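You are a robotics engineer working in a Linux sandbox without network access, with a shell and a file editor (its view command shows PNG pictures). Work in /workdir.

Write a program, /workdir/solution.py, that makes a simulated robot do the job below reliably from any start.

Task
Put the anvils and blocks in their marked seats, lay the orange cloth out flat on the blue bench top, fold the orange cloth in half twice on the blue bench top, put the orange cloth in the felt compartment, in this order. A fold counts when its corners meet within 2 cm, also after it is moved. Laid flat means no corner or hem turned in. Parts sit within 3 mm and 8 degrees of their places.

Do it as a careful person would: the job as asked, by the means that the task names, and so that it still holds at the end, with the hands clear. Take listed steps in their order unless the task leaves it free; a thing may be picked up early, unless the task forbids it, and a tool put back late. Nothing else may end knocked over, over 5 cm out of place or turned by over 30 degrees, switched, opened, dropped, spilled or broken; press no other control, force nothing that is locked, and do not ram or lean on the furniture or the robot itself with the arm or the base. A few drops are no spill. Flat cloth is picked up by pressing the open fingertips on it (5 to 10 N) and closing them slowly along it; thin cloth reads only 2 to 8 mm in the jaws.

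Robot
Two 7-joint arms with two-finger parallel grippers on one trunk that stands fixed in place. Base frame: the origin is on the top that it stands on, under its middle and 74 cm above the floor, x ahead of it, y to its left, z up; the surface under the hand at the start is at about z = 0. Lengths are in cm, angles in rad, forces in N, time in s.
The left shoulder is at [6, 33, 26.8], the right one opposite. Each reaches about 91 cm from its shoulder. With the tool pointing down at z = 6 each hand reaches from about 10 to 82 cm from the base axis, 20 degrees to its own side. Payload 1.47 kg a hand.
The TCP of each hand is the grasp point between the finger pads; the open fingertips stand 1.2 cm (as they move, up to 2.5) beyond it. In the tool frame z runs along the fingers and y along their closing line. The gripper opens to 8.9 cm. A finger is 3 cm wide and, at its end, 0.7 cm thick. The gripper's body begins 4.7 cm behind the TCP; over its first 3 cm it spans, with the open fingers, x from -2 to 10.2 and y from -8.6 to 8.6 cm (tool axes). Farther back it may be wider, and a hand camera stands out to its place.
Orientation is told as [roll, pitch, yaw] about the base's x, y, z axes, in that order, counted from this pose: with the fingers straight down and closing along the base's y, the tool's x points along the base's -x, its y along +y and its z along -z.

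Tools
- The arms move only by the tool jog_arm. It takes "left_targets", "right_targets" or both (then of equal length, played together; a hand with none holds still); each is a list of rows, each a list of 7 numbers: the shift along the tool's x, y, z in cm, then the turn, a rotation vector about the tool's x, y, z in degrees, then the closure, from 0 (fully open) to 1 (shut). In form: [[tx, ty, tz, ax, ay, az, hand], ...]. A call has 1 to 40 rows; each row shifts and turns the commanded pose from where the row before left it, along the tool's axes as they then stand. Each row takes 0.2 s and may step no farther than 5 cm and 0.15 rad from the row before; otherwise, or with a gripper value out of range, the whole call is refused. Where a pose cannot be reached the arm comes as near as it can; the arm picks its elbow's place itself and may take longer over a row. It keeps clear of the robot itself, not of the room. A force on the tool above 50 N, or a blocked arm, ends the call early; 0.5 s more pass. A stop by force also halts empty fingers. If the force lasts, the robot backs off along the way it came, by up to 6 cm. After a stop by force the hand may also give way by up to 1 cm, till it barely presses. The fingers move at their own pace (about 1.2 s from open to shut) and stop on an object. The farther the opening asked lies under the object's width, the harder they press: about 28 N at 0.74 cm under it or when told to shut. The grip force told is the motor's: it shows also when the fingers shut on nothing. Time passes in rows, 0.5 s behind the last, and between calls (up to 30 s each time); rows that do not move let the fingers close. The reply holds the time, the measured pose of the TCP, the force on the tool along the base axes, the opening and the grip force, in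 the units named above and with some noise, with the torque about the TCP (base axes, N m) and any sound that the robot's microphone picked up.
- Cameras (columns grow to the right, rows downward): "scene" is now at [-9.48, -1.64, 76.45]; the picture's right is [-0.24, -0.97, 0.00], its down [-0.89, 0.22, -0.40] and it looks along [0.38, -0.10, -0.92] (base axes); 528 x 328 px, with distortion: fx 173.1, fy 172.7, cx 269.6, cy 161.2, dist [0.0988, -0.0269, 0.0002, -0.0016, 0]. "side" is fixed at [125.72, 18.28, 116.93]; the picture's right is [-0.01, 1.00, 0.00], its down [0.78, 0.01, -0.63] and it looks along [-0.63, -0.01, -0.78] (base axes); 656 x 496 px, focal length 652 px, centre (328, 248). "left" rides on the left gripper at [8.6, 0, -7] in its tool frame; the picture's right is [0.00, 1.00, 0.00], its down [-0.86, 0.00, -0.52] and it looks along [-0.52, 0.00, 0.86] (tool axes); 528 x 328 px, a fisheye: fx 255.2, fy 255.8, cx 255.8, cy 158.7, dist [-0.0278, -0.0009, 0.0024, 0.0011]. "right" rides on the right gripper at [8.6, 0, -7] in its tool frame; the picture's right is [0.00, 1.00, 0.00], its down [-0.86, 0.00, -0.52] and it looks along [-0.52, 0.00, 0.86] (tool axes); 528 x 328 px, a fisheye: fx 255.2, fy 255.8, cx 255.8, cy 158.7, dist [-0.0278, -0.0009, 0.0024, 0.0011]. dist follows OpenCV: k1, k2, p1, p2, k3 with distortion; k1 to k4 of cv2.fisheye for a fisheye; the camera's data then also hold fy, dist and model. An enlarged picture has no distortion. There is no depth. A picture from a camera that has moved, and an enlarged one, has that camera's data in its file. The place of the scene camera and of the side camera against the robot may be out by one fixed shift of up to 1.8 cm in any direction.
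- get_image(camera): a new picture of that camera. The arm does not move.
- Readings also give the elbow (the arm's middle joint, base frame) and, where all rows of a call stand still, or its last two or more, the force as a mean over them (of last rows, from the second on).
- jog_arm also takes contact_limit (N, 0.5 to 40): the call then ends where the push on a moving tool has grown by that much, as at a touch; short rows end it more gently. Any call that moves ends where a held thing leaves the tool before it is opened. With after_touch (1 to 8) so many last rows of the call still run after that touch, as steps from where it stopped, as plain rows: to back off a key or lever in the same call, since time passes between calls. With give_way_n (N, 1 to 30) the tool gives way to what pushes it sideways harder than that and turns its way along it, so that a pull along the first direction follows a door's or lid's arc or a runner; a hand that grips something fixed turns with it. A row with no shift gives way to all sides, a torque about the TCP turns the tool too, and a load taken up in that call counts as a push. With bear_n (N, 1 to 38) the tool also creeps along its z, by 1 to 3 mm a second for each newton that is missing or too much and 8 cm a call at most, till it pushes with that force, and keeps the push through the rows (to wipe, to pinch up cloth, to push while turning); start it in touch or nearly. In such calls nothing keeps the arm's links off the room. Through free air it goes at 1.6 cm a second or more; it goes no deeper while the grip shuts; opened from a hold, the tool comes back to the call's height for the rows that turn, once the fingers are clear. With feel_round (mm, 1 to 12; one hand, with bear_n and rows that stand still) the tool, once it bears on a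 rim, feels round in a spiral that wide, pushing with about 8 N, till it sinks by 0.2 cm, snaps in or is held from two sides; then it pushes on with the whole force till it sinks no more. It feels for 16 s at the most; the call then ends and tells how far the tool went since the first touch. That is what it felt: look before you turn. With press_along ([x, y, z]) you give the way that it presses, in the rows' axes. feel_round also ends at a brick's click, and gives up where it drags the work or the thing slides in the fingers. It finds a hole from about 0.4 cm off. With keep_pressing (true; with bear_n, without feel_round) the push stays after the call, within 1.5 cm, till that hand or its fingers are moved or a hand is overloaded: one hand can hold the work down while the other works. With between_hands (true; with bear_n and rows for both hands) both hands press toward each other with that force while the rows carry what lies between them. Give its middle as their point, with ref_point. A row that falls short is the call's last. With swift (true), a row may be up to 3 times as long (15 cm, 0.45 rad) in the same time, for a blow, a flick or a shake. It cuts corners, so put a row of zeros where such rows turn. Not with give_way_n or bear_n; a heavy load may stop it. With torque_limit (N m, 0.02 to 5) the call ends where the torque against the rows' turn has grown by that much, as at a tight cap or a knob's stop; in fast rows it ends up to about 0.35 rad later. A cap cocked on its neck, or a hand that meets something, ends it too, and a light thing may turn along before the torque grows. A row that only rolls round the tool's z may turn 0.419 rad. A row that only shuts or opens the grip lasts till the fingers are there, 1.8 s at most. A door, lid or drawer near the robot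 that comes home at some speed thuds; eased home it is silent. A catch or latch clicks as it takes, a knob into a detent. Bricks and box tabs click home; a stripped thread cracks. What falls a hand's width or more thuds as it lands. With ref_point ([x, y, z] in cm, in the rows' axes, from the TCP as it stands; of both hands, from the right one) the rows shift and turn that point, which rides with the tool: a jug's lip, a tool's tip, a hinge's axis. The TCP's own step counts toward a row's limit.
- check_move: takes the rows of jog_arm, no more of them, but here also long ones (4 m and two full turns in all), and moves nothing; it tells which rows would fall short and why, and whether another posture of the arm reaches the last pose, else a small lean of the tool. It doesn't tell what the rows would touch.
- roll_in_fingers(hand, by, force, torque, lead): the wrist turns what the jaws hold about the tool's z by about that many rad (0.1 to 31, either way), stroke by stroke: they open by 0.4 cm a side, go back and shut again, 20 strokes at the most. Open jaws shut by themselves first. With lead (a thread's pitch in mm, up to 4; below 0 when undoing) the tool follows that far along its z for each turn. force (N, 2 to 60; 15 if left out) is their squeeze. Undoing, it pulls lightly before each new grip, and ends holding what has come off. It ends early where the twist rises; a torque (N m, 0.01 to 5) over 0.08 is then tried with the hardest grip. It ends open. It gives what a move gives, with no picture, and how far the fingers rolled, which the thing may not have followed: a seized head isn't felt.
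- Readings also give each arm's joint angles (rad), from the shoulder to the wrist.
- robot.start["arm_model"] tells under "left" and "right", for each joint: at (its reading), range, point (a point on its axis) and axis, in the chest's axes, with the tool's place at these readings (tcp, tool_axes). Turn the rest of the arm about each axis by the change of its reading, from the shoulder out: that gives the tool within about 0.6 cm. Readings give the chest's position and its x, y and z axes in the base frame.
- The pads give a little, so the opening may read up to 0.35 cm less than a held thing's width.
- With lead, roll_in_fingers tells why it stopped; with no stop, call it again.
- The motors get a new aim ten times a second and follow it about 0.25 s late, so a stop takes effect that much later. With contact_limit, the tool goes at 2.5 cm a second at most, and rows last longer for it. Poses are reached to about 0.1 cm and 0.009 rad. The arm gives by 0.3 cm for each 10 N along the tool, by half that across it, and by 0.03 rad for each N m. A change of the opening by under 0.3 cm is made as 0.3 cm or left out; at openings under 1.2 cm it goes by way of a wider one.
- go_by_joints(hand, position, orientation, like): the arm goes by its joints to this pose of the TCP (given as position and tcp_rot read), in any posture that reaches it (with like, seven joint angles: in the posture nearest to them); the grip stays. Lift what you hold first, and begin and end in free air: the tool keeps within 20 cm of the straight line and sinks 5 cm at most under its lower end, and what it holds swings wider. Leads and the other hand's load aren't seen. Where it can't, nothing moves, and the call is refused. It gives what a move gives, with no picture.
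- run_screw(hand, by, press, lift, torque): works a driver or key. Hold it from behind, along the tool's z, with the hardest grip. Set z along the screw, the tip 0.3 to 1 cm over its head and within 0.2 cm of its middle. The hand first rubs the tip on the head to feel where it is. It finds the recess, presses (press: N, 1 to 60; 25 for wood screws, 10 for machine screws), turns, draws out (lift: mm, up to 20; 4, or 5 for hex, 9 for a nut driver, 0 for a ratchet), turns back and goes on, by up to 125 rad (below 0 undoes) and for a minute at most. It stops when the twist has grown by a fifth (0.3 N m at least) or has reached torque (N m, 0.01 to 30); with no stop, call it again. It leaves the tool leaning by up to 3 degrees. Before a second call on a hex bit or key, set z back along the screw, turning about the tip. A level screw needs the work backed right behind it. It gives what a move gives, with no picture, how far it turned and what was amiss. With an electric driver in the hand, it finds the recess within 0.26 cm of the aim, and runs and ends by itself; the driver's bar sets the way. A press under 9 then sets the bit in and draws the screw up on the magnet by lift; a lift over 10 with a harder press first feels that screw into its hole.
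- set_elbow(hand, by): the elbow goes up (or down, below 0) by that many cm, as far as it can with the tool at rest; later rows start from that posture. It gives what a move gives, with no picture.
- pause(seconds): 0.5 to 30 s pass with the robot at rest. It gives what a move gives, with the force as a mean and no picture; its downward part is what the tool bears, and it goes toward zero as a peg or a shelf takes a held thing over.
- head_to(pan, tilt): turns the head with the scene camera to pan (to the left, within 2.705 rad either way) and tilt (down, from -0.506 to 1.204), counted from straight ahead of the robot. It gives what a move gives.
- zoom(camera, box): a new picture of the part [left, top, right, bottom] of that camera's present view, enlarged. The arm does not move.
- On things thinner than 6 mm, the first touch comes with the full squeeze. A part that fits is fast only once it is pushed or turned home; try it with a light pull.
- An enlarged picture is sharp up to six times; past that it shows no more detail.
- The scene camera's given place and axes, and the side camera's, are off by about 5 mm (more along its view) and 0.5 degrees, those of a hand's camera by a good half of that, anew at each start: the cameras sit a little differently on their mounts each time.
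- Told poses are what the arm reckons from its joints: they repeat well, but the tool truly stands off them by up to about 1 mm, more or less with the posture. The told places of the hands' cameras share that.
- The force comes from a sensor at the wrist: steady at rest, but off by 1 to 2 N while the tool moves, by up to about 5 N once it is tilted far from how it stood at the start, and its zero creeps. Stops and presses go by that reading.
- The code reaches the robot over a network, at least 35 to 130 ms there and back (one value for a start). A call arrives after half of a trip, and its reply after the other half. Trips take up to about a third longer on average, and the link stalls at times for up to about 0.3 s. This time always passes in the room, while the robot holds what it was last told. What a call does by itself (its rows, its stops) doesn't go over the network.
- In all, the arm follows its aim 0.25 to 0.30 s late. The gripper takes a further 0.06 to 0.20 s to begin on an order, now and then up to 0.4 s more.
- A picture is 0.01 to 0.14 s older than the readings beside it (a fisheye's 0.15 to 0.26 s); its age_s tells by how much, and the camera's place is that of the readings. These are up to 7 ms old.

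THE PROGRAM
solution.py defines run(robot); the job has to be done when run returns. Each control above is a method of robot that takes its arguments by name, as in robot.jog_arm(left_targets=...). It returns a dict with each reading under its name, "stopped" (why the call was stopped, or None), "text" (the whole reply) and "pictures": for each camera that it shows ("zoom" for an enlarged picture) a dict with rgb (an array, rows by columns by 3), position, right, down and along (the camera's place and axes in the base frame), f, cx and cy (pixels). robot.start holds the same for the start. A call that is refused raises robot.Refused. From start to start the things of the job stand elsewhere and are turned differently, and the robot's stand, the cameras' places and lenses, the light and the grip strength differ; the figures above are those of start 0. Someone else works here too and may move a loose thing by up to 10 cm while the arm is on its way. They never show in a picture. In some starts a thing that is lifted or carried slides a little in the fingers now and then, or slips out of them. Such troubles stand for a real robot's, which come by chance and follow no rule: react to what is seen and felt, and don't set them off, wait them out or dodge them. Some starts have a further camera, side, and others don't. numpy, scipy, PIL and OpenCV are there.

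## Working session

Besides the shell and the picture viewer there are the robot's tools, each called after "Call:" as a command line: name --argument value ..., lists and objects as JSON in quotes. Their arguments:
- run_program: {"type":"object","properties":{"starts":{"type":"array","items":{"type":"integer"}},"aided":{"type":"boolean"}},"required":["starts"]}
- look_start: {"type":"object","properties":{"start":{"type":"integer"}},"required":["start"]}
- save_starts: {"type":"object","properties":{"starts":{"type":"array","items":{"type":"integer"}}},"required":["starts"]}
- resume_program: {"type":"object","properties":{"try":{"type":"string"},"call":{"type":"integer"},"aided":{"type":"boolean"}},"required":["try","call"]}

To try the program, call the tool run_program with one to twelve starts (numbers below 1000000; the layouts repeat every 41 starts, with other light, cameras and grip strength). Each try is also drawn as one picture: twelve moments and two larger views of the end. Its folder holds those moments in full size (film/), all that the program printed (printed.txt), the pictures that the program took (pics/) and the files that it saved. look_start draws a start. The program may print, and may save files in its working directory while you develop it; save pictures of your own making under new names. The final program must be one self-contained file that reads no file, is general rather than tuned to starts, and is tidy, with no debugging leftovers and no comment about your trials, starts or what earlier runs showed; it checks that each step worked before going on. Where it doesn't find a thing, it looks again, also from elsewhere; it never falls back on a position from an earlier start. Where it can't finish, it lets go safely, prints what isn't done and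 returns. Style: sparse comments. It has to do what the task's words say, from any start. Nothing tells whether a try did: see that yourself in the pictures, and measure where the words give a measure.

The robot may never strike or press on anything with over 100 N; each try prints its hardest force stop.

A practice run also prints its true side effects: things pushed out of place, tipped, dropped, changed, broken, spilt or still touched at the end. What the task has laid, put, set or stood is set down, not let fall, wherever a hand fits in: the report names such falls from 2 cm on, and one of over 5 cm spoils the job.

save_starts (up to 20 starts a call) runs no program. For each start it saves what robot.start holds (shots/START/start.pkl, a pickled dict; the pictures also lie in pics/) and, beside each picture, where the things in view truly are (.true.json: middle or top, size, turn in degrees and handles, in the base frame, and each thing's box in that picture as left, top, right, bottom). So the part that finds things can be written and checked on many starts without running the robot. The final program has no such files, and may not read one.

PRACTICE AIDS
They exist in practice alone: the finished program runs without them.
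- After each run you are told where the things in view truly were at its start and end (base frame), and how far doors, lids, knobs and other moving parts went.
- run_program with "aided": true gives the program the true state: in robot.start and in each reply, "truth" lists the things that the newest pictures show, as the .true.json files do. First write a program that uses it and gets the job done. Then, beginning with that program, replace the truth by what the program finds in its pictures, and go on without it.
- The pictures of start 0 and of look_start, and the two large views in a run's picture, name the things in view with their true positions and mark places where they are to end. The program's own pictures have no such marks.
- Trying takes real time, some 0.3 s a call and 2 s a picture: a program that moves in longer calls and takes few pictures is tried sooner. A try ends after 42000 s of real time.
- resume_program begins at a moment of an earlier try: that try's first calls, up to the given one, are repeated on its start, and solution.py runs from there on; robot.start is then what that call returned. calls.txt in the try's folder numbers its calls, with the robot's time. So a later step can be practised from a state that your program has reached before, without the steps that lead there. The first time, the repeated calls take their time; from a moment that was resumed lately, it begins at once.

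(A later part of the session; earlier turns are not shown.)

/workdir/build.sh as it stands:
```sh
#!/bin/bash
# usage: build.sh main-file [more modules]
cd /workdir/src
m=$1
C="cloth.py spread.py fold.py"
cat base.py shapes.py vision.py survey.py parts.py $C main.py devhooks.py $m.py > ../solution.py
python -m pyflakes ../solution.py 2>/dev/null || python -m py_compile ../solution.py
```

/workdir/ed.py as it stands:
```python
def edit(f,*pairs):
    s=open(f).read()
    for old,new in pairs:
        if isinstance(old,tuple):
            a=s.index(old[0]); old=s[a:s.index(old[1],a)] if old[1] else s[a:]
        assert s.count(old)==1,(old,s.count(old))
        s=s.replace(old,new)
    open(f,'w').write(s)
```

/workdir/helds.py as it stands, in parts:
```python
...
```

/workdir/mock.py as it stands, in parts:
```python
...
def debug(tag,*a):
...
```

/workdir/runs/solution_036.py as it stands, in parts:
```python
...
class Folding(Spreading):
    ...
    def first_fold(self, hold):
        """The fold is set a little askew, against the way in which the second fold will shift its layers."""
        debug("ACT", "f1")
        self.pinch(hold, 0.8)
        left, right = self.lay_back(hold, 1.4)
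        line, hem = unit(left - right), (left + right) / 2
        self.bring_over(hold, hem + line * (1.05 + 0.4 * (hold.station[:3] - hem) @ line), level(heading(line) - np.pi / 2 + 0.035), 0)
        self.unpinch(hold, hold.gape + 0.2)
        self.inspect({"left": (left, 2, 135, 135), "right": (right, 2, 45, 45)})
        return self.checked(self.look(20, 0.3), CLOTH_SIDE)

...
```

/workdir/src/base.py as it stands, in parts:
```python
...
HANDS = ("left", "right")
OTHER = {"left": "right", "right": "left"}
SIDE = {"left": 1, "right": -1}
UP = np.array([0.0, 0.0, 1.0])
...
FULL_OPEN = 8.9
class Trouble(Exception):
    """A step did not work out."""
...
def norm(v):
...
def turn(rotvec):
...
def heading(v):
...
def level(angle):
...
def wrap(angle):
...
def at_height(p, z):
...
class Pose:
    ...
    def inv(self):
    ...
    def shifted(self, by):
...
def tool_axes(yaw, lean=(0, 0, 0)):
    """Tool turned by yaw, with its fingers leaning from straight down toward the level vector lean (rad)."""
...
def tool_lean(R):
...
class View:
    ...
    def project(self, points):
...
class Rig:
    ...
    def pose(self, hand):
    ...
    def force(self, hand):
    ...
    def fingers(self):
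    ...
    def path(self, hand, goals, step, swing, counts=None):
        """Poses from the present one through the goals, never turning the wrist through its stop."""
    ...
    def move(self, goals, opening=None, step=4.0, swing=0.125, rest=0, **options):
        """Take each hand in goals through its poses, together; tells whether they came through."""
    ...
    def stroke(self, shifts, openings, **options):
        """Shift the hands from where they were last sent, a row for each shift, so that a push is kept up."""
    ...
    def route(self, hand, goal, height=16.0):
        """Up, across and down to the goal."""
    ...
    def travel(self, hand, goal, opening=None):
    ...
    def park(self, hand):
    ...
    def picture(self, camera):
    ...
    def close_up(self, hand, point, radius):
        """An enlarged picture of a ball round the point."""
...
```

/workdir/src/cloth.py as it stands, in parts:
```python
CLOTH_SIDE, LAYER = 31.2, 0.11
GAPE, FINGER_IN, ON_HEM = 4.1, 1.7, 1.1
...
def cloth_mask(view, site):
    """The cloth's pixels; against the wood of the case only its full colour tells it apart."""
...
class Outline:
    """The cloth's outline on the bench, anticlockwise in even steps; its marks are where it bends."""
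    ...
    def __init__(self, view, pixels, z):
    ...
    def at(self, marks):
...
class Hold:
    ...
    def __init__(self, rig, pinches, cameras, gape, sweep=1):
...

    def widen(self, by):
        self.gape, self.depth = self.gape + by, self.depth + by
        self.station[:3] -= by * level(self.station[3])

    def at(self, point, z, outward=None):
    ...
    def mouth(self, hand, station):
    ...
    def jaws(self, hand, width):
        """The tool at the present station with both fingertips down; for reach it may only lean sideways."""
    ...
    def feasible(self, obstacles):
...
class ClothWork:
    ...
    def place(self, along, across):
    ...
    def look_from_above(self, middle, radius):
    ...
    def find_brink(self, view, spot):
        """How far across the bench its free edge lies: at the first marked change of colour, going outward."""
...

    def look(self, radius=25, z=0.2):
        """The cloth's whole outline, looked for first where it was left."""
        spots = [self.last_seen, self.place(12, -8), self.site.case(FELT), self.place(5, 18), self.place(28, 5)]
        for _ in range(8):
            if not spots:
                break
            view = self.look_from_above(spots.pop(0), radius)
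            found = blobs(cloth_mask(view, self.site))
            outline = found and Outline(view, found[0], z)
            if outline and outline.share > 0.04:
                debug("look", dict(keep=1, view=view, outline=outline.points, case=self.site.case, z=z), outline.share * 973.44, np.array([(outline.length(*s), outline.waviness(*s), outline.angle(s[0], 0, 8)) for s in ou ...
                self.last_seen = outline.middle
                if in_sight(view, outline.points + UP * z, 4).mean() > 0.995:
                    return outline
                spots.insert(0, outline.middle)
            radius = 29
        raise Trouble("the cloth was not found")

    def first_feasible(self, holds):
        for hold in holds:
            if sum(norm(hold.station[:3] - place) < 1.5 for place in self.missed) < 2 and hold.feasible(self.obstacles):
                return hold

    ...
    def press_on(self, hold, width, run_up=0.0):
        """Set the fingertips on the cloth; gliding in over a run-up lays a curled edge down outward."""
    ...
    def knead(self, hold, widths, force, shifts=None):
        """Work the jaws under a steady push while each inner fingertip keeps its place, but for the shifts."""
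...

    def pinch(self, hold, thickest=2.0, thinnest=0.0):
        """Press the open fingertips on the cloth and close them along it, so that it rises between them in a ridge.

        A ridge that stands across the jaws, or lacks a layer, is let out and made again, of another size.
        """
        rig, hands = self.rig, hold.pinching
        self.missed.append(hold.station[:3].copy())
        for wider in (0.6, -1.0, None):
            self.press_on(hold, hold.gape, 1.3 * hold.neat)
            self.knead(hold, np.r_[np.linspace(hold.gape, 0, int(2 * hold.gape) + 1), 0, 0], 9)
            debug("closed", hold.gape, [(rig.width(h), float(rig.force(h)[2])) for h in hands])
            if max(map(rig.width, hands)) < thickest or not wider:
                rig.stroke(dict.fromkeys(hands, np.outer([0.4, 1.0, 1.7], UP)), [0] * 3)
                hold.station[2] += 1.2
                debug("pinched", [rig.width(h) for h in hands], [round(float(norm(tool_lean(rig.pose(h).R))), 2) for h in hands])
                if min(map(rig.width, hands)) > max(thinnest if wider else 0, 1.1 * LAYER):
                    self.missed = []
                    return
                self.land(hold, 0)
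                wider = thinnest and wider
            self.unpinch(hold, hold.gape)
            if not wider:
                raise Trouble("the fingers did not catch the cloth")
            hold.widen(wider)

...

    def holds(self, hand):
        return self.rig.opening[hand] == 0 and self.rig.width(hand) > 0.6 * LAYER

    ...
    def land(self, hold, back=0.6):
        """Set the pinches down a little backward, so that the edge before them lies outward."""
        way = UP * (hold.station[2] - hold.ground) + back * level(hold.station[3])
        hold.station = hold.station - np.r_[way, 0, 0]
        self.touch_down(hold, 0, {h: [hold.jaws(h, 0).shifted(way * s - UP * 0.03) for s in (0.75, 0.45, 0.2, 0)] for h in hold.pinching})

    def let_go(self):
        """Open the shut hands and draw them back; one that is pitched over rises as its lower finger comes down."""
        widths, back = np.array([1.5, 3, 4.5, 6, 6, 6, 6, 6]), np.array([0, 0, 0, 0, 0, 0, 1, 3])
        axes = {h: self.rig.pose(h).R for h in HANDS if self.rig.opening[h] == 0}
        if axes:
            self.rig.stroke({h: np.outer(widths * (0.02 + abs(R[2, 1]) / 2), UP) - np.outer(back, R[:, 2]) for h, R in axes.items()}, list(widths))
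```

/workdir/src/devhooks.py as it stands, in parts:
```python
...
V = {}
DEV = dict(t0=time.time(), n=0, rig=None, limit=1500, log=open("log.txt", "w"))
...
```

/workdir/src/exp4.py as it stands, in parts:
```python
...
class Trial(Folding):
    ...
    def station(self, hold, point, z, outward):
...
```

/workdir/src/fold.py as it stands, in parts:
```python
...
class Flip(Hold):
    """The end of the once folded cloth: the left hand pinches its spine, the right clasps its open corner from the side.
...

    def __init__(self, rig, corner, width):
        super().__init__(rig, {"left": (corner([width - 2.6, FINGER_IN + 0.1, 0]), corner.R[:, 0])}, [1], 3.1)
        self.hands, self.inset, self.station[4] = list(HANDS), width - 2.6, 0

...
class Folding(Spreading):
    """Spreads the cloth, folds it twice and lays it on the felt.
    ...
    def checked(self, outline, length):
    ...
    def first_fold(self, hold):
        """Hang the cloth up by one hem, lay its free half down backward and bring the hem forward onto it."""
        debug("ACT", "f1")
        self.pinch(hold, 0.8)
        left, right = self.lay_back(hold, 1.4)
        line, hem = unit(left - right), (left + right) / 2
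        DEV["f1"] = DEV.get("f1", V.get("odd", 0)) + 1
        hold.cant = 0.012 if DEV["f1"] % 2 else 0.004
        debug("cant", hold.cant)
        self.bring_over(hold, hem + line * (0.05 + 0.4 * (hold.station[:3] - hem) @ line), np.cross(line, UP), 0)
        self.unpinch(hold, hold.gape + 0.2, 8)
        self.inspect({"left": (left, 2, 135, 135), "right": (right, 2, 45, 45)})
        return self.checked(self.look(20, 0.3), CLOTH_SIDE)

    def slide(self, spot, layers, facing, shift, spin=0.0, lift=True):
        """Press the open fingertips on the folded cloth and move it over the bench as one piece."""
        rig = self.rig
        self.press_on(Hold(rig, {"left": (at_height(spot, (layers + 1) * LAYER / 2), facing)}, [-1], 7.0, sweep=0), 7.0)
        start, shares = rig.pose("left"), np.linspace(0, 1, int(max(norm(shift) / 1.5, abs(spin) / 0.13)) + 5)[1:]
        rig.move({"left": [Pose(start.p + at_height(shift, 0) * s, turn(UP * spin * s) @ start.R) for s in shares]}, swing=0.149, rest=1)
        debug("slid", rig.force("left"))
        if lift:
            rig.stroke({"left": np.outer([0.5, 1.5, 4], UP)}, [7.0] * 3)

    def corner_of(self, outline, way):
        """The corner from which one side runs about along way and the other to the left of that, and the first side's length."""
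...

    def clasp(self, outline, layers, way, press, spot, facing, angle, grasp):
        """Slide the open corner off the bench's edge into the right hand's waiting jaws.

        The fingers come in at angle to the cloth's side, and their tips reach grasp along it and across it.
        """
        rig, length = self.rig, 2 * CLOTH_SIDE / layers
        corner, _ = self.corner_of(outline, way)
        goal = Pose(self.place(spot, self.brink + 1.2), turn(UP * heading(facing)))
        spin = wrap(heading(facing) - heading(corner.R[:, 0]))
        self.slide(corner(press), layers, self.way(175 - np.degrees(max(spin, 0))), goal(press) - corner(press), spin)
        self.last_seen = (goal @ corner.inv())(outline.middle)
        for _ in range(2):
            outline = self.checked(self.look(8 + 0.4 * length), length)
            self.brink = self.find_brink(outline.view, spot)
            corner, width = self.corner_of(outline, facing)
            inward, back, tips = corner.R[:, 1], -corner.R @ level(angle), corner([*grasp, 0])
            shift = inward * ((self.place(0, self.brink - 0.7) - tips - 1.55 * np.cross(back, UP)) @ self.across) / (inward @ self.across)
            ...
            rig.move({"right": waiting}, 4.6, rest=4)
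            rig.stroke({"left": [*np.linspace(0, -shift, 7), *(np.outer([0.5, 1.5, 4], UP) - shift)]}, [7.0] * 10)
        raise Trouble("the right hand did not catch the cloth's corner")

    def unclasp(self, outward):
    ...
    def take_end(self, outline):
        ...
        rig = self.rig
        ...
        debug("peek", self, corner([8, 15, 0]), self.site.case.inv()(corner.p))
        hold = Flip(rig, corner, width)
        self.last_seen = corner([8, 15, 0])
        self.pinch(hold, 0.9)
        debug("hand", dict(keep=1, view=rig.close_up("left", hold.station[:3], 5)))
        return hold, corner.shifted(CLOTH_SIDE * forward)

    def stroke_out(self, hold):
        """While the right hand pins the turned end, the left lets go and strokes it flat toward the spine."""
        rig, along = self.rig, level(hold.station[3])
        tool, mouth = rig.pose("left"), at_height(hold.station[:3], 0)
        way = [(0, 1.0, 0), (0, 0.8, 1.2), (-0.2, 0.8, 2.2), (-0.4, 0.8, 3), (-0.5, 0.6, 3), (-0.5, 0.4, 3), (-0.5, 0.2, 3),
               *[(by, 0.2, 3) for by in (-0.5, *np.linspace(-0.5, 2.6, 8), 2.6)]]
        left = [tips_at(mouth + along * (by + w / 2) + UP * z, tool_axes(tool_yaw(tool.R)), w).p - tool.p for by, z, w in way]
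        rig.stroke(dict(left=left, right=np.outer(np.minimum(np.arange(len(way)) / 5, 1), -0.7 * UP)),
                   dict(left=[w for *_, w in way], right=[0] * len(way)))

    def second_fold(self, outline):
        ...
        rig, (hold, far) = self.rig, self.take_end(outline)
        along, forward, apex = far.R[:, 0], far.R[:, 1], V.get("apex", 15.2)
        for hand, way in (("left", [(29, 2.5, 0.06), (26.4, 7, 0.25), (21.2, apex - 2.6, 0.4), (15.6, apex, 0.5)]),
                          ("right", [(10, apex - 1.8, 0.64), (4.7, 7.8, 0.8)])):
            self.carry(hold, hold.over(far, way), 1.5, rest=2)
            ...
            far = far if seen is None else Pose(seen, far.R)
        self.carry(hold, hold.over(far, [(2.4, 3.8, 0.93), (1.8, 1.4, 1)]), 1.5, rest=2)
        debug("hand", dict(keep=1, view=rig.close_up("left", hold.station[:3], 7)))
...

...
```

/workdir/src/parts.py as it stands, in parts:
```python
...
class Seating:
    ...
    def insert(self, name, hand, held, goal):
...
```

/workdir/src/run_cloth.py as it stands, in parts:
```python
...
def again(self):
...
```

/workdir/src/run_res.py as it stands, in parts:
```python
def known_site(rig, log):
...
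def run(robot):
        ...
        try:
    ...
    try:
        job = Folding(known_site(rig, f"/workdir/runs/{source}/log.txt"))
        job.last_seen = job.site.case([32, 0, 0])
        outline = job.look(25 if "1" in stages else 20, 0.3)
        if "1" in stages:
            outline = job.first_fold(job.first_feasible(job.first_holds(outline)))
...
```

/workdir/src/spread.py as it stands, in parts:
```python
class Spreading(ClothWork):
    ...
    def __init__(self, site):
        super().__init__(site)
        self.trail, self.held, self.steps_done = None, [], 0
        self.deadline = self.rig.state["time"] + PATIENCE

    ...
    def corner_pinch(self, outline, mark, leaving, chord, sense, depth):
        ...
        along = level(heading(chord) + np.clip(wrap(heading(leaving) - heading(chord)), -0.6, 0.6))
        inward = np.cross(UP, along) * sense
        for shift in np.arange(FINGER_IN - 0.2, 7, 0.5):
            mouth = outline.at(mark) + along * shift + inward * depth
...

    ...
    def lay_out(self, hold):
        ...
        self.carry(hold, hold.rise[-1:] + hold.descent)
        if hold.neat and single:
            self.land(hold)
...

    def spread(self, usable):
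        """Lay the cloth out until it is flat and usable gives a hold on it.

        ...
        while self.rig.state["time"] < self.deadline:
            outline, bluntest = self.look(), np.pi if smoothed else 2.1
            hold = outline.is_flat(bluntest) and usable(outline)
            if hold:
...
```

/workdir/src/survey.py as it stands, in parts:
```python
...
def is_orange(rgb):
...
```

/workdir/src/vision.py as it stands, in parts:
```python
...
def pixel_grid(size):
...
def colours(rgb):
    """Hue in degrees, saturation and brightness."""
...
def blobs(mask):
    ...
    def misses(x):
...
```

```bash
cd /workdir; grep -n "def is_orange" -A6 src/*.py; grep -n "def colours" -A5 src/*.py; grep -n "def gripper_solids" -A12 src/shapes.py; sed -n '30,40p' runs/043_start88/calls.txt | cut -c1-120
```

```text
src/survey.py:29:def is_orange(rgb):
src/survey.py-30-    hue, saturation, value = colours(rgb)
src/survey.py-31-    return ((hue < 42) | (hue > 345)) & (saturation > 0.3) & (value > 0.06)
src/survey.py-32-
src/survey.py-33-
src/survey.py-34-class Bench:
src/survey.py-35-    """The blue top as far as the views show it, with the case and the cloth on it but without the robot's feet."""
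src/vision.py:21:def colours(rgb):
src/vision.py-22-    """Hue in degrees, saturation and brightness."""
src/vision.py-23-    return np.moveaxis(cv2.cvtColor(blur(rgb, 0.8) / 255, cv2.COLOR_RGB2HSV), -1, 0)
src/vision.py-24-
src/vision.py-25-
src/vision.py-26-def blobs(mask):
147:def gripper_solids(width):
148-    """The fingers, their links and the hand's body, in the tool frame."""
149-    tip, solids = tip_reach(width), []
150-    for side in (1, -1):
151-        solids += [Solid([1.55, 0.36, 1.0], [0, side * (width / 2 + 0.36), tip - 1.0]),
152-                   Solid([1.55, 0.6, 2.3], [0, side * (width / 2 + 0.6), tip - 3.9]),
153-                   Solid([1.7, 1.7, 2.0], [0, side * (width / 2 + 2.2), tip - 6.3])]
154-    return solids + [Solid([3.8, 5.5, 5.0], [0, 0, -12.5]), Solid([4.5, 4.5, 8.0], [0, 0, -22], True)]
155-
156-
157-def gripper_points(width):
158-    """Points on the skin of the hand and of its camera, in the tool frame."""
159-    grid = np.stack(np.meshgrid(*[np.linspace(-1, 1, 5)] * 3), -1).reshape(-1, 3)
30 56.8 s jog_arm
31 60.3 s jog_arm
32 61.5 s jog_arm
33 65.7 s jog_arm
34 65.8 s zoom
35 70.8 s jog_arm
36 71.0 s zoom
37 72.5 s jog_arm
38 75.5 s jog_arm
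39 80.4 s jog_arm
40 80.5 s zoom
```

```bash
cd /workdir; cat > /tmp/e2.py <<'EOF'
import sys; sys.path.insert(0,'/workdir')
from ed import edit
edit('/workdir/src/fold.py',
(("    def __init__(self, rig, corner, width):","    def widen"),'''    def __init__(self, rig, corner, inset, gape, cant):
        super().__init__(rig, {"left": (corner([inset, FINGER_IN + 0.1, 0]), corner.R[:, 0])}, [1], gape)
        self.hands, self.inset, self.cant, self.station[4] = list(HANDS), inset, cant, 0

'''),
('''        DEV["f1"] = DEV.get("f1", V.get("odd", 0)) + 1
        hold.cant = 0.012 if DEV["f1"] % 2 else 0.004
        debug("cant", hold.cant)
''',''),
("self.unpinch(hold, hold.gape + 0.2, 8)","self.unpinch(hold, hold.gape + 0.2)"),
("Pose(start.p + at_height(shift, 0) * s, turn(UP * spin * s) @ start.R) for s in shares]}","Pose(start.p + at_height(shift * s, -0.15), turn(UP * spin * s) @ start.R) for s in shares]}"),
("np.linspace(0, 1, int(max(norm(shift) / 1.5, abs(spin) / 0.13)) + 5)[1:]","np.linspace(0, 1, int(max(norm(shift) / 1.5, abs(spin) / 0.13)) + 5)"),
(("    def clasp(self, outline","            inward, back, tips"),'''    def line_up(self, outline, layers, way, press, spot, facing):
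        """Slide the folded cloth until its open corner lies at the bench's edge; gives that corner and the cloth's width."""
        length = 2 * CLOTH_SIDE / layers
        for _ in range(4):
            corner, width = self.corner_of(outline, way)
            goal = Pose(self.place(spot, self.brink + 1.2), turn(UP * heading(facing)))
            spin = wrap(heading(facing) - heading(corner.R[:, 0]))
            if abs(spin) < 0.09 and norm(goal.p - corner.p) < 2.2:
                return corner, width
            self.slide(corner(press), layers, self.way(175 - np.degrees(max(spin, 0))), goal(press) - corner(press), spin)
            self.last_seen, way = (goal @ corner.inv())(outline.middle), level(heading(facing) - 0.3 * spin)
            outline = self.checked(self.look(8 + 0.4 * length), length)
            self.brink = self.find_brink(outline.view, spot)
        raise Trouble("the cloth would not slide to the bench's edge")

    def clasp(self, outline, layers, way, press, spot, facing, angle, grasp):
        """Slide the open corner off the bench's edge into the right hand's waiting jaws.

        The fingers come in at angle to the cloth's side, and their tips reach grasp along it and across it.
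        """
        rig, length = self.rig, 2 * CLOTH_SIDE / layers
        for _ in range(3):
            corner, width = self.line_up(outline, layers, way, press, spot, facing)
'''),
('''*(np.outer([0.5, 1.5, 4], UP) - shift)]}, [7.0] * 10)
''','''*(np.outer([0.5, 1.5, 4], UP) - shift)]}, [7.0] * 10)
            outline, way = self.checked(self.look(8 + 0.4 * length), length), facing
'''),
(("        hold = Flip(rig, corner, width)","    def stroke_out"),'''        self.last_seen = corner([8, 15, 0])
        for inset, gape, cant in ((2.6, 3.1, V.get("cant", -0.06)), (3.0, 3.5, -0.08), (3.9, 3.4, 0)):
            hold = Flip(rig, corner, width - inset, gape, cant)
            try:
                self.pinch(hold, 0.9)
                debug("hand", dict(keep=1, view=rig.close_up("left", hold.station[:3], 5)))
                return hold, corner.shifted(CLOTH_SIDE * forward)
            except Trouble as trouble:
                print(trouble)
                debug("hand", dict(keep=1, view=rig.close_up("left", hold.station[:3], 5)))
        raise Trouble("the left hand did not catch the first fold")

'''),
('V.get("apex", 15.2)','V.get("apex", 12)'),
('''("left", [(29, 2.5, 0.06), (26.4, 7, 0.25), (21.2, apex - 2.6, 0.4), (15.6, apex, 0.5)]),
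                          ("right", [(10, apex - 1.8, 0.64), (4.7, 7.8, 0.8)])):''','''("left", [(29, 2.5, 0.06), (26.4, 6.5, 0.25), (21.2, apex - 1.5, 0.4), (16, apex, 0.5)]),
                          ("right", [(10.5, apex - 3.5, 0.66), (6, apex / 2 - 0.8, 0.82)])):'''),
("[(2.4, 3.8, 0.93), (1.8, 1.4, 1)]","[(3, 2.9, 0.94), (1.8, 1.4, 1)]"),
)
edit('/workdir/src/cloth.py',
("            outline = found and Outline(view, found[0], z)\n","            outline = found and Outline(view, found[0], z)\n"),
("if sum(norm(hold.station[:3] - place) < 1.5 for place in self.missed) < 2 and hold.feasible(self.obstacles):",
 "if max(self.misses(hold.mouth(h, hold.station), 1.2) for h in hold.hands) < 2 and hold.feasible(self.obstacles):"),
("    def first_feasible(self, holds):",'''    def misses(self, place, within):
        return sum(norm((place - mouth)[:2]) < within for mouth in self.missed)

    def first_feasible(self, holds):'''),
(("    def pinch(self, hold, thickest","    def holds(self"),'''    def pinch(self, hold, thickest=2.0):
        """Press the open fingertips on the cloth and close them along it, so that it rises between them in a ridge.

        A ridge that stands across the jaws is let out and made again, of another size.
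        """
        rig, hands, missed = self.rig, hold.pinching, self.missed
        mouths = {h: hold.mouth(h, hold.station) for h in hands}
        self.missed = missed + list(mouths.values())
        for wider in (0.6, -1.0, None):
            self.press_on(hold, hold.gape, 1.3 * hold.neat)
            self.knead(hold, np.r_[np.linspace(hold.gape, 0, int(2 * hold.gape) + 1), 0, 0], 9)
            debug("closed", hold.gape, [(rig.width(h), float(rig.force(h)[2])) for h in hands])
            if max(map(rig.width, hands)) < thickest or not wider:
                break
            self.unpinch(hold, hold.gape)
            hold.widen(wider)
        rig.stroke(dict.fromkeys(hands, np.outer([0.4, 1.0, 1.7], UP)), [0] * 3)
        hold.station[2] += 1.2
        debug("pinched", [rig.width(h) for h in hands], [round(float(norm(tool_lean(rig.pose(h).R))), 2) for h in hands])
        empty = [mouths[h] for h in hands if rig.width(h) < 1.1 * LAYER]
        self.missed = empty and missed + empty
        if empty:
            self.land(hold, 0)
            self.unpinch(hold, hold.gape)
            raise Trouble("the fingers did not catch the cloth")

    def unpinch(self, hold, width):
        """Open under a push, which draws the pinched ridge flat again."""
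        lifts = np.outer([0] * 9 + [0.6, 2, 4], UP)
        self.knead(hold, np.r_[0, np.linspace(1.2, width, 6), [width] * 5], 8, dict.fromkeys(hold.pinching, lifts))

'''),
('''        """Set the pinches down a little backward, so that the edge before them lies outward."""
''','''        """Set the pinches down a little backward, so that the edge before them lies outward, and harder on the inner fingers."""
        hold.cant = 0.008
'''),
("    def let_go(self):",'''    def snagged(self, hand):
        view, tool = self.rig.picture(hand), self.rig.pose(hand)
        tips = view.project(tool([[0, side * FULL_OPEN / 2, 0] for side in (1, -1)]))
        near = norm(pixel_grid(view.size)[..., None, :] - tips).min(-1) < 40
        share = (is_orange(view.rgb) & (colours(view.rgb)[1] > 0.55))[near].mean()
        debug("snag", hand, share)
        return share > 0.12

    def shed(self, hand):
        """Free an open hand of the cloth that clings to it: draw the cloth out, pin it with the other hand and lift."""
        debug("ACT", "shed")
        rig, other, forward = self.rig, OTHER[hand], SIDE[hand] * self.across
        low = {h: Pose(self.place(-3, 2.5 + 6.2 * SIDE[h]) + 3.8 * UP, tool_axes(heading(-SIDE[h] * self.across))) for h in HANDS}
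        rig.park(other)
        rig.move({hand: rig.route(hand, low[hand].shifted(22 * (UP - forward)), 32) + [low[hand]]}, 3, step=3)
        rig.travel(other, low[other].shifted(UP), 4)
        rig.move({other: low[other].shifted(-2 * UP)}, step=0.5, contact_limit=12)
        debug("peek", self, low[hand].p, rig.force(other))
        rig.move({hand: low[hand].shifted(16 * UP + 6 * forward)}, step=1.5)
        debug("peek", self, low[hand].p, rig.force(other))
        rig.move({other: low[other].shifted(8 * UP)})
        self.last_seen = self.place(-3, 2.5)

    def let_go(self):'''),
("        spots = [self.last_seen, self.place(12, -8)","        spots = [self.last_seen, self.place(12, -8)"),
)
edit('/workdir/src/spread.py',
("        inward = np.cross(UP, along) * sense\n","        inward, depth = np.cross(UP, along) * sense, depth + 1.2 * min(self.misses(outline.at(mark), 9), 3)\n"),
("if hold.neat and single:","if hold.neat or single and len(hold.hands) == 2:"),
("            outline, bluntest = self.look(), np.pi if smoothed else 2.1\n",
'''            self.look_from_above(self.last_seen, 25, False)
            for hand in HANDS:
                if self.snags < 4 and self.snagged(hand):
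                    self.snags += 1
                    self.shed(hand)
                    break
            outline, bluntest = self.look(), np.pi if smoothed else 2.1
'''),
("self.trail, self.held, self.steps_done = None, [], 0","self.trail, self.held, self.steps_done, self.snags = None, [], 0, 0"),
)
EOF
python /tmp/e2.py; grep -n "look_from_above" src/*.py
```

```text
src/cloth.py:208:        self.brink = self.find_brink(self.look_from_above(self.place(0, -20), 20), -5)
src/cloth.py:217:    def look_from_above(self, middle, radius):
src/cloth.py:253:            view = self.look_from_above(spots.pop(0), radius)
src/fold.py:159:            self.look_from_above(self.last_seen, 20)
src/fold.py:164:                self.look_from_above(self.last_seen, 20)
src/spread.py:140:            self.look_from_above(self.last_seen, 25, False)
```

```bash
cd /workdir; cat > /tmp/e3.py <<'EOF'
import sys; sys.path.insert(0,'/workdir')
from ed import edit
edit('/workdir/src/spread.py',
(("            self.look_from_above(self.last_seen, 25, False)","            hold = outline.is_flat"),"            outline, bluntest = self.look(wary=True), np.pi if smoothed else 2.1\n"),
("self.trail, self.held, self.steps_done, self.snags = None, [], 0, 0","self.trail, self.held, self.steps_done = None, [], 0"),
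)
edit('/workdir/src/cloth.py',
("def look(self, radius=25, z=0.2):","def look(self, radius=25, z=0.2, wary=False):"),
('''            found = blobs(cloth_mask(view, self.site))
''','''            snagged = list(filter(self.snagged, HANDS)) if wary else []
            if snagged:
                self.shed(snagged[0])
                spots.insert(0, self.last_seen)
                continue
            found = blobs(cloth_mask(view, self.site))
'''))
edit('/workdir/src/run_res.py',
('''        outline = job.look(25 if "1" in stages else 20, 0.3)
''','''        outline = job.look(25 if "1" in stages else 20, 0.3, "w" in stages)
'''),
('''    try:
        job = Folding(known_site(rig, f"/workdir/runs/{source}/log.txt"))''','''    try:
        if "w" in stages:
            Folding.find_brink = lambda *a: -26.8
        job = Folding(known_site(rig, f"/workdir/runs/{source}/log.txt"))'''))
EOF
python /tmp/e3.py; ./build.sh run_cloth; N=24 python mock.py; ./build.sh run_res; echo "043_start88 w x=1" > queue.txt
```

```text
The parts are seated and the folded cloth is in the felt compartment.
[192 2] look: #23 475.08 [[15.2, 30.7, 15.1, 30.6], [0.1, 0.1, 0.2, 0.1], [1.7, 1.7, 1.7, 1.7]] None
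[192 2] FOLDED: None
[192 2] edge: -26.80 [ 32.53 -25.66   0.  ] 10.11 15.36 5.56
[203 2] waiting: [ 0.    0.   59.41] [0, 0, 0, 0, 0, 0, np.float64(0.8896298273679313)] [ 0.  0. -0.]
[215 2] clasped: 0.22 [ 0.    0.   56.47]
[231 2] pinched: [0.22] [0.06]
[250 3] joints: [0, 0, 0, 0, 0, 0, np.float64(-1.5677906832139827)] [-39.2   -7.21  56.49] [0, 0, 0, 0, 0, 0, np.float64(-0.6444394690258788)]
[255 3] front: #34 right 2 SPREAD 0.00 None None
[261 3] look: #35 176.44 [[15.9, 12.7, 15.6, 9.4], [0.1, 0.1, 0.1, 0.0], [1.9, 1.4, 1.7, 1.6]] None
[264 3] look: #36 243.45 [[15.4, 15.2, 15.4, 15.5], [0.2, 0.1, 0.2, 0.1], [1.7, 1.7, 1.7, 1.7]] None
[264 3] FOLDED: None
[264 3] ACT: st
[278 3] look: #37 248.61 [[15.5, 15.6, 15.6, 15.7], [0.0, 0.2, 0.2, 0.2], [1.7, 1.6, 1.7, 1.6]] None
[278 3] FOLDED: None
[278 3] edge: -26.80 [ 24.37 -25.68   0.  ] 7.46 15.82 5.37
[288 3] waiting: [ 0.    0.   59.41] [0, 0, 0, 0, 0, 0, np.float64(-0.05192882577017066)] [0. 0. 0.]
[299 3] clasped: 0.42 [ 0.    0.   56.92]
[321 3] ACT: i [ 7.35 -4.55  2.24]
[335 3] front: #44 right 2 SPREAD 0.00 None None
[346 3] look: #45 247.61 [[15.6, 15.6, 15.6, 15.4], [0.1, 0.1, 0.2, 0.0], [1.6, 1.7, 1.7, 1.7]] None
[346 3] FOLDED: None
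[346 3] STOWED: [7.91 7.94 1.8 ] None
[346 3] ACT: DONE None
[354 3] ACT: DONE None
```

Call:
resume_program --try "043_start88" --call 39 --aided true

```text
start 88: the program ran to its end; ended at 102 s after 37 calls; force stops 0; side effects: anvil cloth is still touched; picture: runs/044_start88/film.png
truly, at the start (base frame, cm): flat anvil middle [48.7, -9.9, 3.0], turned 65.0 degrees; vee anvil middle [38.0, -16.8, 3.5], turned 45.0 degrees; steel hardness block middle [33.4, -21.4, 2.1], turned 45.0 degrees; brass hardness block middle [42.6, -12.2, 2.1], turned 45.0 degrees; orange cloth middle [61.1, 23.1, 2.3], its own corners [[53.0, 24.2, 3.0], [61.9, 31.8, 2.1], [61.1, 28.2, 5.4], [57.2, 14.4, 0.1]], 22% lying open; blue bench top top [31.8, 15.6, 0.0], turned 45.0 degrees; felt compartment top [25.6, 0.5, 1.8], turned 45.0 degrees; anvil case middle [27.6, -1.5, 2.7], turned 45.0 degrees; anvil case work board middle [30.0, -3.9, 1.7], turned 45.0 degrees
truly, at the end (base frame, cm): flat anvil middle [48.7, -9.9, 3.0], turned 65.0 degrees; vee anvil middle [38.0, -16.8, 3.5], turned 45.0 degrees; steel hardness block middle [33.4, -21.4, 2.1], turned 45.0 degrees; brass hardness block middle [42.6, -12.2, 2.1], turned 45.0 degrees; orange cloth middle [60.3, 46.8, 32.4], its own corners [[55.5, 48.5, 20.5], [60.2, 52.5, 29.4], [60.5, 46.4, 28.5], [65.6, 45.5, 19.5]], 14% lying open; blue bench top top [31.8, 15.6, 0.0], turned 45.0 degrees; felt compartment top [25.6, 0.5, 1.8], turned 45.0 degrees; anvil case middle [27.6, -1.5, 2.7], turned 45.0 degrees; anvil case work board middle [30.0, -3.9, 1.7], turned 45.0 degrees
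```

```bash
cd /workdir; grep -v " jog:" runs/044_start88/log.txt | cut -c1-130 | head -20; ls runs/044_start88/pics | head -30 | tr '\n' ' '; python mont.py 2 528 $(ls runs/044_start88/pics/*left.png | tail -1) $(ls runs/044_start88/pics/*right.png | tail -1)
```

```text
[80 0] V: 043_start88 w x=1
[83 9] brink: -26.80 [33.42  0.18  0.  ]
[86 15] snag: left 0.06
[86 16] snag: right 0.00
[86 17] look: #1 881.60 [[28.3, 15.7, 42.4, 29.8], [1.9, 2.6, 3.4, 7.1], [2.2, 2.4, 1.5, 1.8]] ([[35.2, 8.1, 13.4], [41.1, 8.9, 22
[89 24] snag: left 0.06
[89 25] snag: right 0.00
[89 25] look: #2 1203.90 [[38.0, 15.1, 53.7, 31.2], [2.7, 9.2, 5.2, 3.3], [2.2, 1.2, 2.6, 1.9]] ([[45.6, 5.7, 20.7], [52.0, 6.2, 2
[91 31] snag: left 0.06
[91 32] snag: right 0.00
[91 32] look: #3 1333.26 [[23.4, 53.6, 52.9, 18.9], [3.9, 6.3, 4.2, 2.6], [2.1, 2.2, 1.3, 2.3]] ([[49.9, 7.2, 20.3], [55.5, 8.1, 2
[93 39] snag: left 0.05
[93 39] snag: right 0.00
[93 40] look: #4 1355.99 [[22.9, 54.2, 53.7, 19.3], [4.4, 6.5, 4.1, 3.9], [1.9, 2.2, 1.4, 2.1]] ([[53.5, 10.5, 20.2], [58.6, 11.6,
[95 47] snag: left 0.06
[95 48] snag: right 0.00
[95 48] look: #5 1335.28 [[42.7, 13.8, 58.3, 33.8], [2.4, 9.9, 4.8, 9.0], [2.1, 1.1, 1.5, 1.9]] ([[55.2, 13.4, 20.2], [60.5, 14.2,
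[98 55] snag: left 0.06
[98 56] snag: right 0.00
[98 56] look: #6 1332.04 [[25.8, 50.8, 53.0, 18.2], [2.3, 6.2, 3.9, 11.7], [2.0, 2.3, 1.4, 2.2]] ([[55.8, 15.0, 20.3], [61.3, 15.5
052_side.json 052_side.png 053_scene.json 053_scene.png 055_left.json 055_left.png 056_zoom.json 056_zoom.png 059_zoom.json 059_zoom.png 060_left.json 060_left.png 061_right.json 061_right.png 063_zoom.json 063_zoom.png 064_left.json 064_left.png 065_right.json 065_right.png 067_zoom.json 067_zoom.png 069_left.json 069_left.png 070_right.json 070_right.png 072_zoom.json 072_zoom.png 073_left.json 073_left.png 
```

View /workdir/pics/m.png

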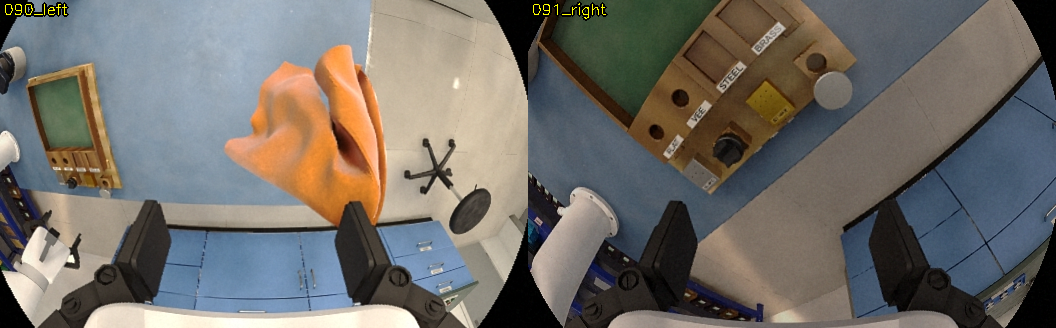

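```bash
cd /workdir; python - <<'EOF'
from ed import edit
edit('src/cloth.py',(("    def snagged(self, hand):","    def shed("),'''    def snagged(self, hand):
        """Whether cloth hangs from a finger of the raised, open hand."""
        view, tool = self.rig.picture(hand), self.rig.pose(hand)
        below = view.project(tool([[0, side * FULL_OPEN / 2, 4] for side in (1, -1)]))
        mask = cloth_mask(view, self.site)
        share = max(mask[norm(pixel_grid(view.size) - pixel) < 22].mean() for pixel in below)
        debug("snag", hand, share)
        return share > 0.25

'''))
EOF
./build.sh run_res; echo "043_start88 w x=1" > queue.txt
```

```text
(no output)
```

Call:
resume_program --try "043_start88" --call 39 --aided true

```text
start 88: the program ran to its end; ended at 118 s after 22 calls; force stops 0; side effects: none; picture: runs/045_start88/film.png
truly, at the start (base frame, cm): flat anvil middle [48.7, -9.9, 3.0], turned 65.0 degrees; vee anvil middle [38.0, -16.8, 3.5], turned 45.0 degrees; steel hardness block middle [33.4, -21.4, 2.1], turned 45.0 degrees; brass hardness block middle [42.6, -12.2, 2.1], turned 45.0 degrees; orange cloth middle [61.1, 23.1, 2.3], its own corners [[53.0, 24.2, 3.0], [61.9, 31.8, 2.1], [61.1, 28.2, 5.4], [57.2, 14.4, 0.1]], 22% lying open; blue bench top top [31.8, 15.6, 0.0], turned 45.0 degrees; felt compartment top [25.6, 0.5, 1.8], turned 45.0 degrees; anvil case middle [27.6, -1.5, 2.7], turned 45.0 degrees; anvil case work board middle [30.0, -3.9, 1.7], turned 45.0 degrees
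truly, at the end (base frame, cm): flat anvil middle [48.7, -9.9, 3.0], turned 65.0 degrees; vee anvil middle [38.0, -16.8, 3.5], turned 45.0 degrees; steel hardness block middle [33.4, -21.4, 2.1], turned 45.0 degrees; brass hardness block middle [42.6, -12.2, 2.1], turned 45.0 degrees; orange cloth middle [51.7, 21.1, 1.2], its own corners [[51.7, 17.8, 0.1], [54.2, 26.9, 0.0], [53.6, 18.5, 0.2], [61.8, 12.6, 1.8]], 29% lying open; blue bench top top [31.8, 15.6, 0.0], turned 45.0 degrees; felt compartment top [25.6, 0.5, 1.8], turned 45.0 degrees; anvil case middle [27.6, -1.5, 2.7], turned 45.0 degrees; anvil case work board middle [30.0, -3.9, 1.7], turned 45.0 degrees
```

```bash
cd /workdir; grep -v " jog:" runs/045_start88/log.txt | cut -c1-170 | head -20; python helds.py 45 3 300 88:1,2,3
```

```text
[80 0] V: 043_start88 w x=1
[83 10] brink: -26.80 [33.42  0.18  0.  ]
[86 18] snag: left 1.00
[86 19] snag: right 0.00
[86 19] ACT: shed
[105 62] peek: #1 [-0.9 -1.   9.7] ([[30.7, -3.5, 0.0], [38.6, 1.0, 0.0], [32.7, -4.4, 0.1], [33.9, -14.0, 1.8]], 5.4, 0.27)
[108 73] peek: #2 [-0.7  0.  10. ] ([[30.7, -3.5, 0.0], [38.8, 1.2, 0.0], [32.7, -4.4, 0.1], [33.9, -13.9, 1.8]], 5.6, 0.28)
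[117 82] reposed: right [0.485, -0.093, 0.019, 2.197, 0.002, 1.042, -1.068] None
[117 83] snag: left 0.00
[117 84] snag: right 0.00
[117 84] look: #3 273.00 [[20.3, 14.9, 18.2, 10.3], [0.8, 0.6, 2.5, 0.8], [1.5, 1.7, 2.1, 2.2]] ([[30.6, -3.5, 0.1], [38.8, 1.2, 0.0], [32.4, -4.3, 0.2], [34.0, -14.3, 1.
```

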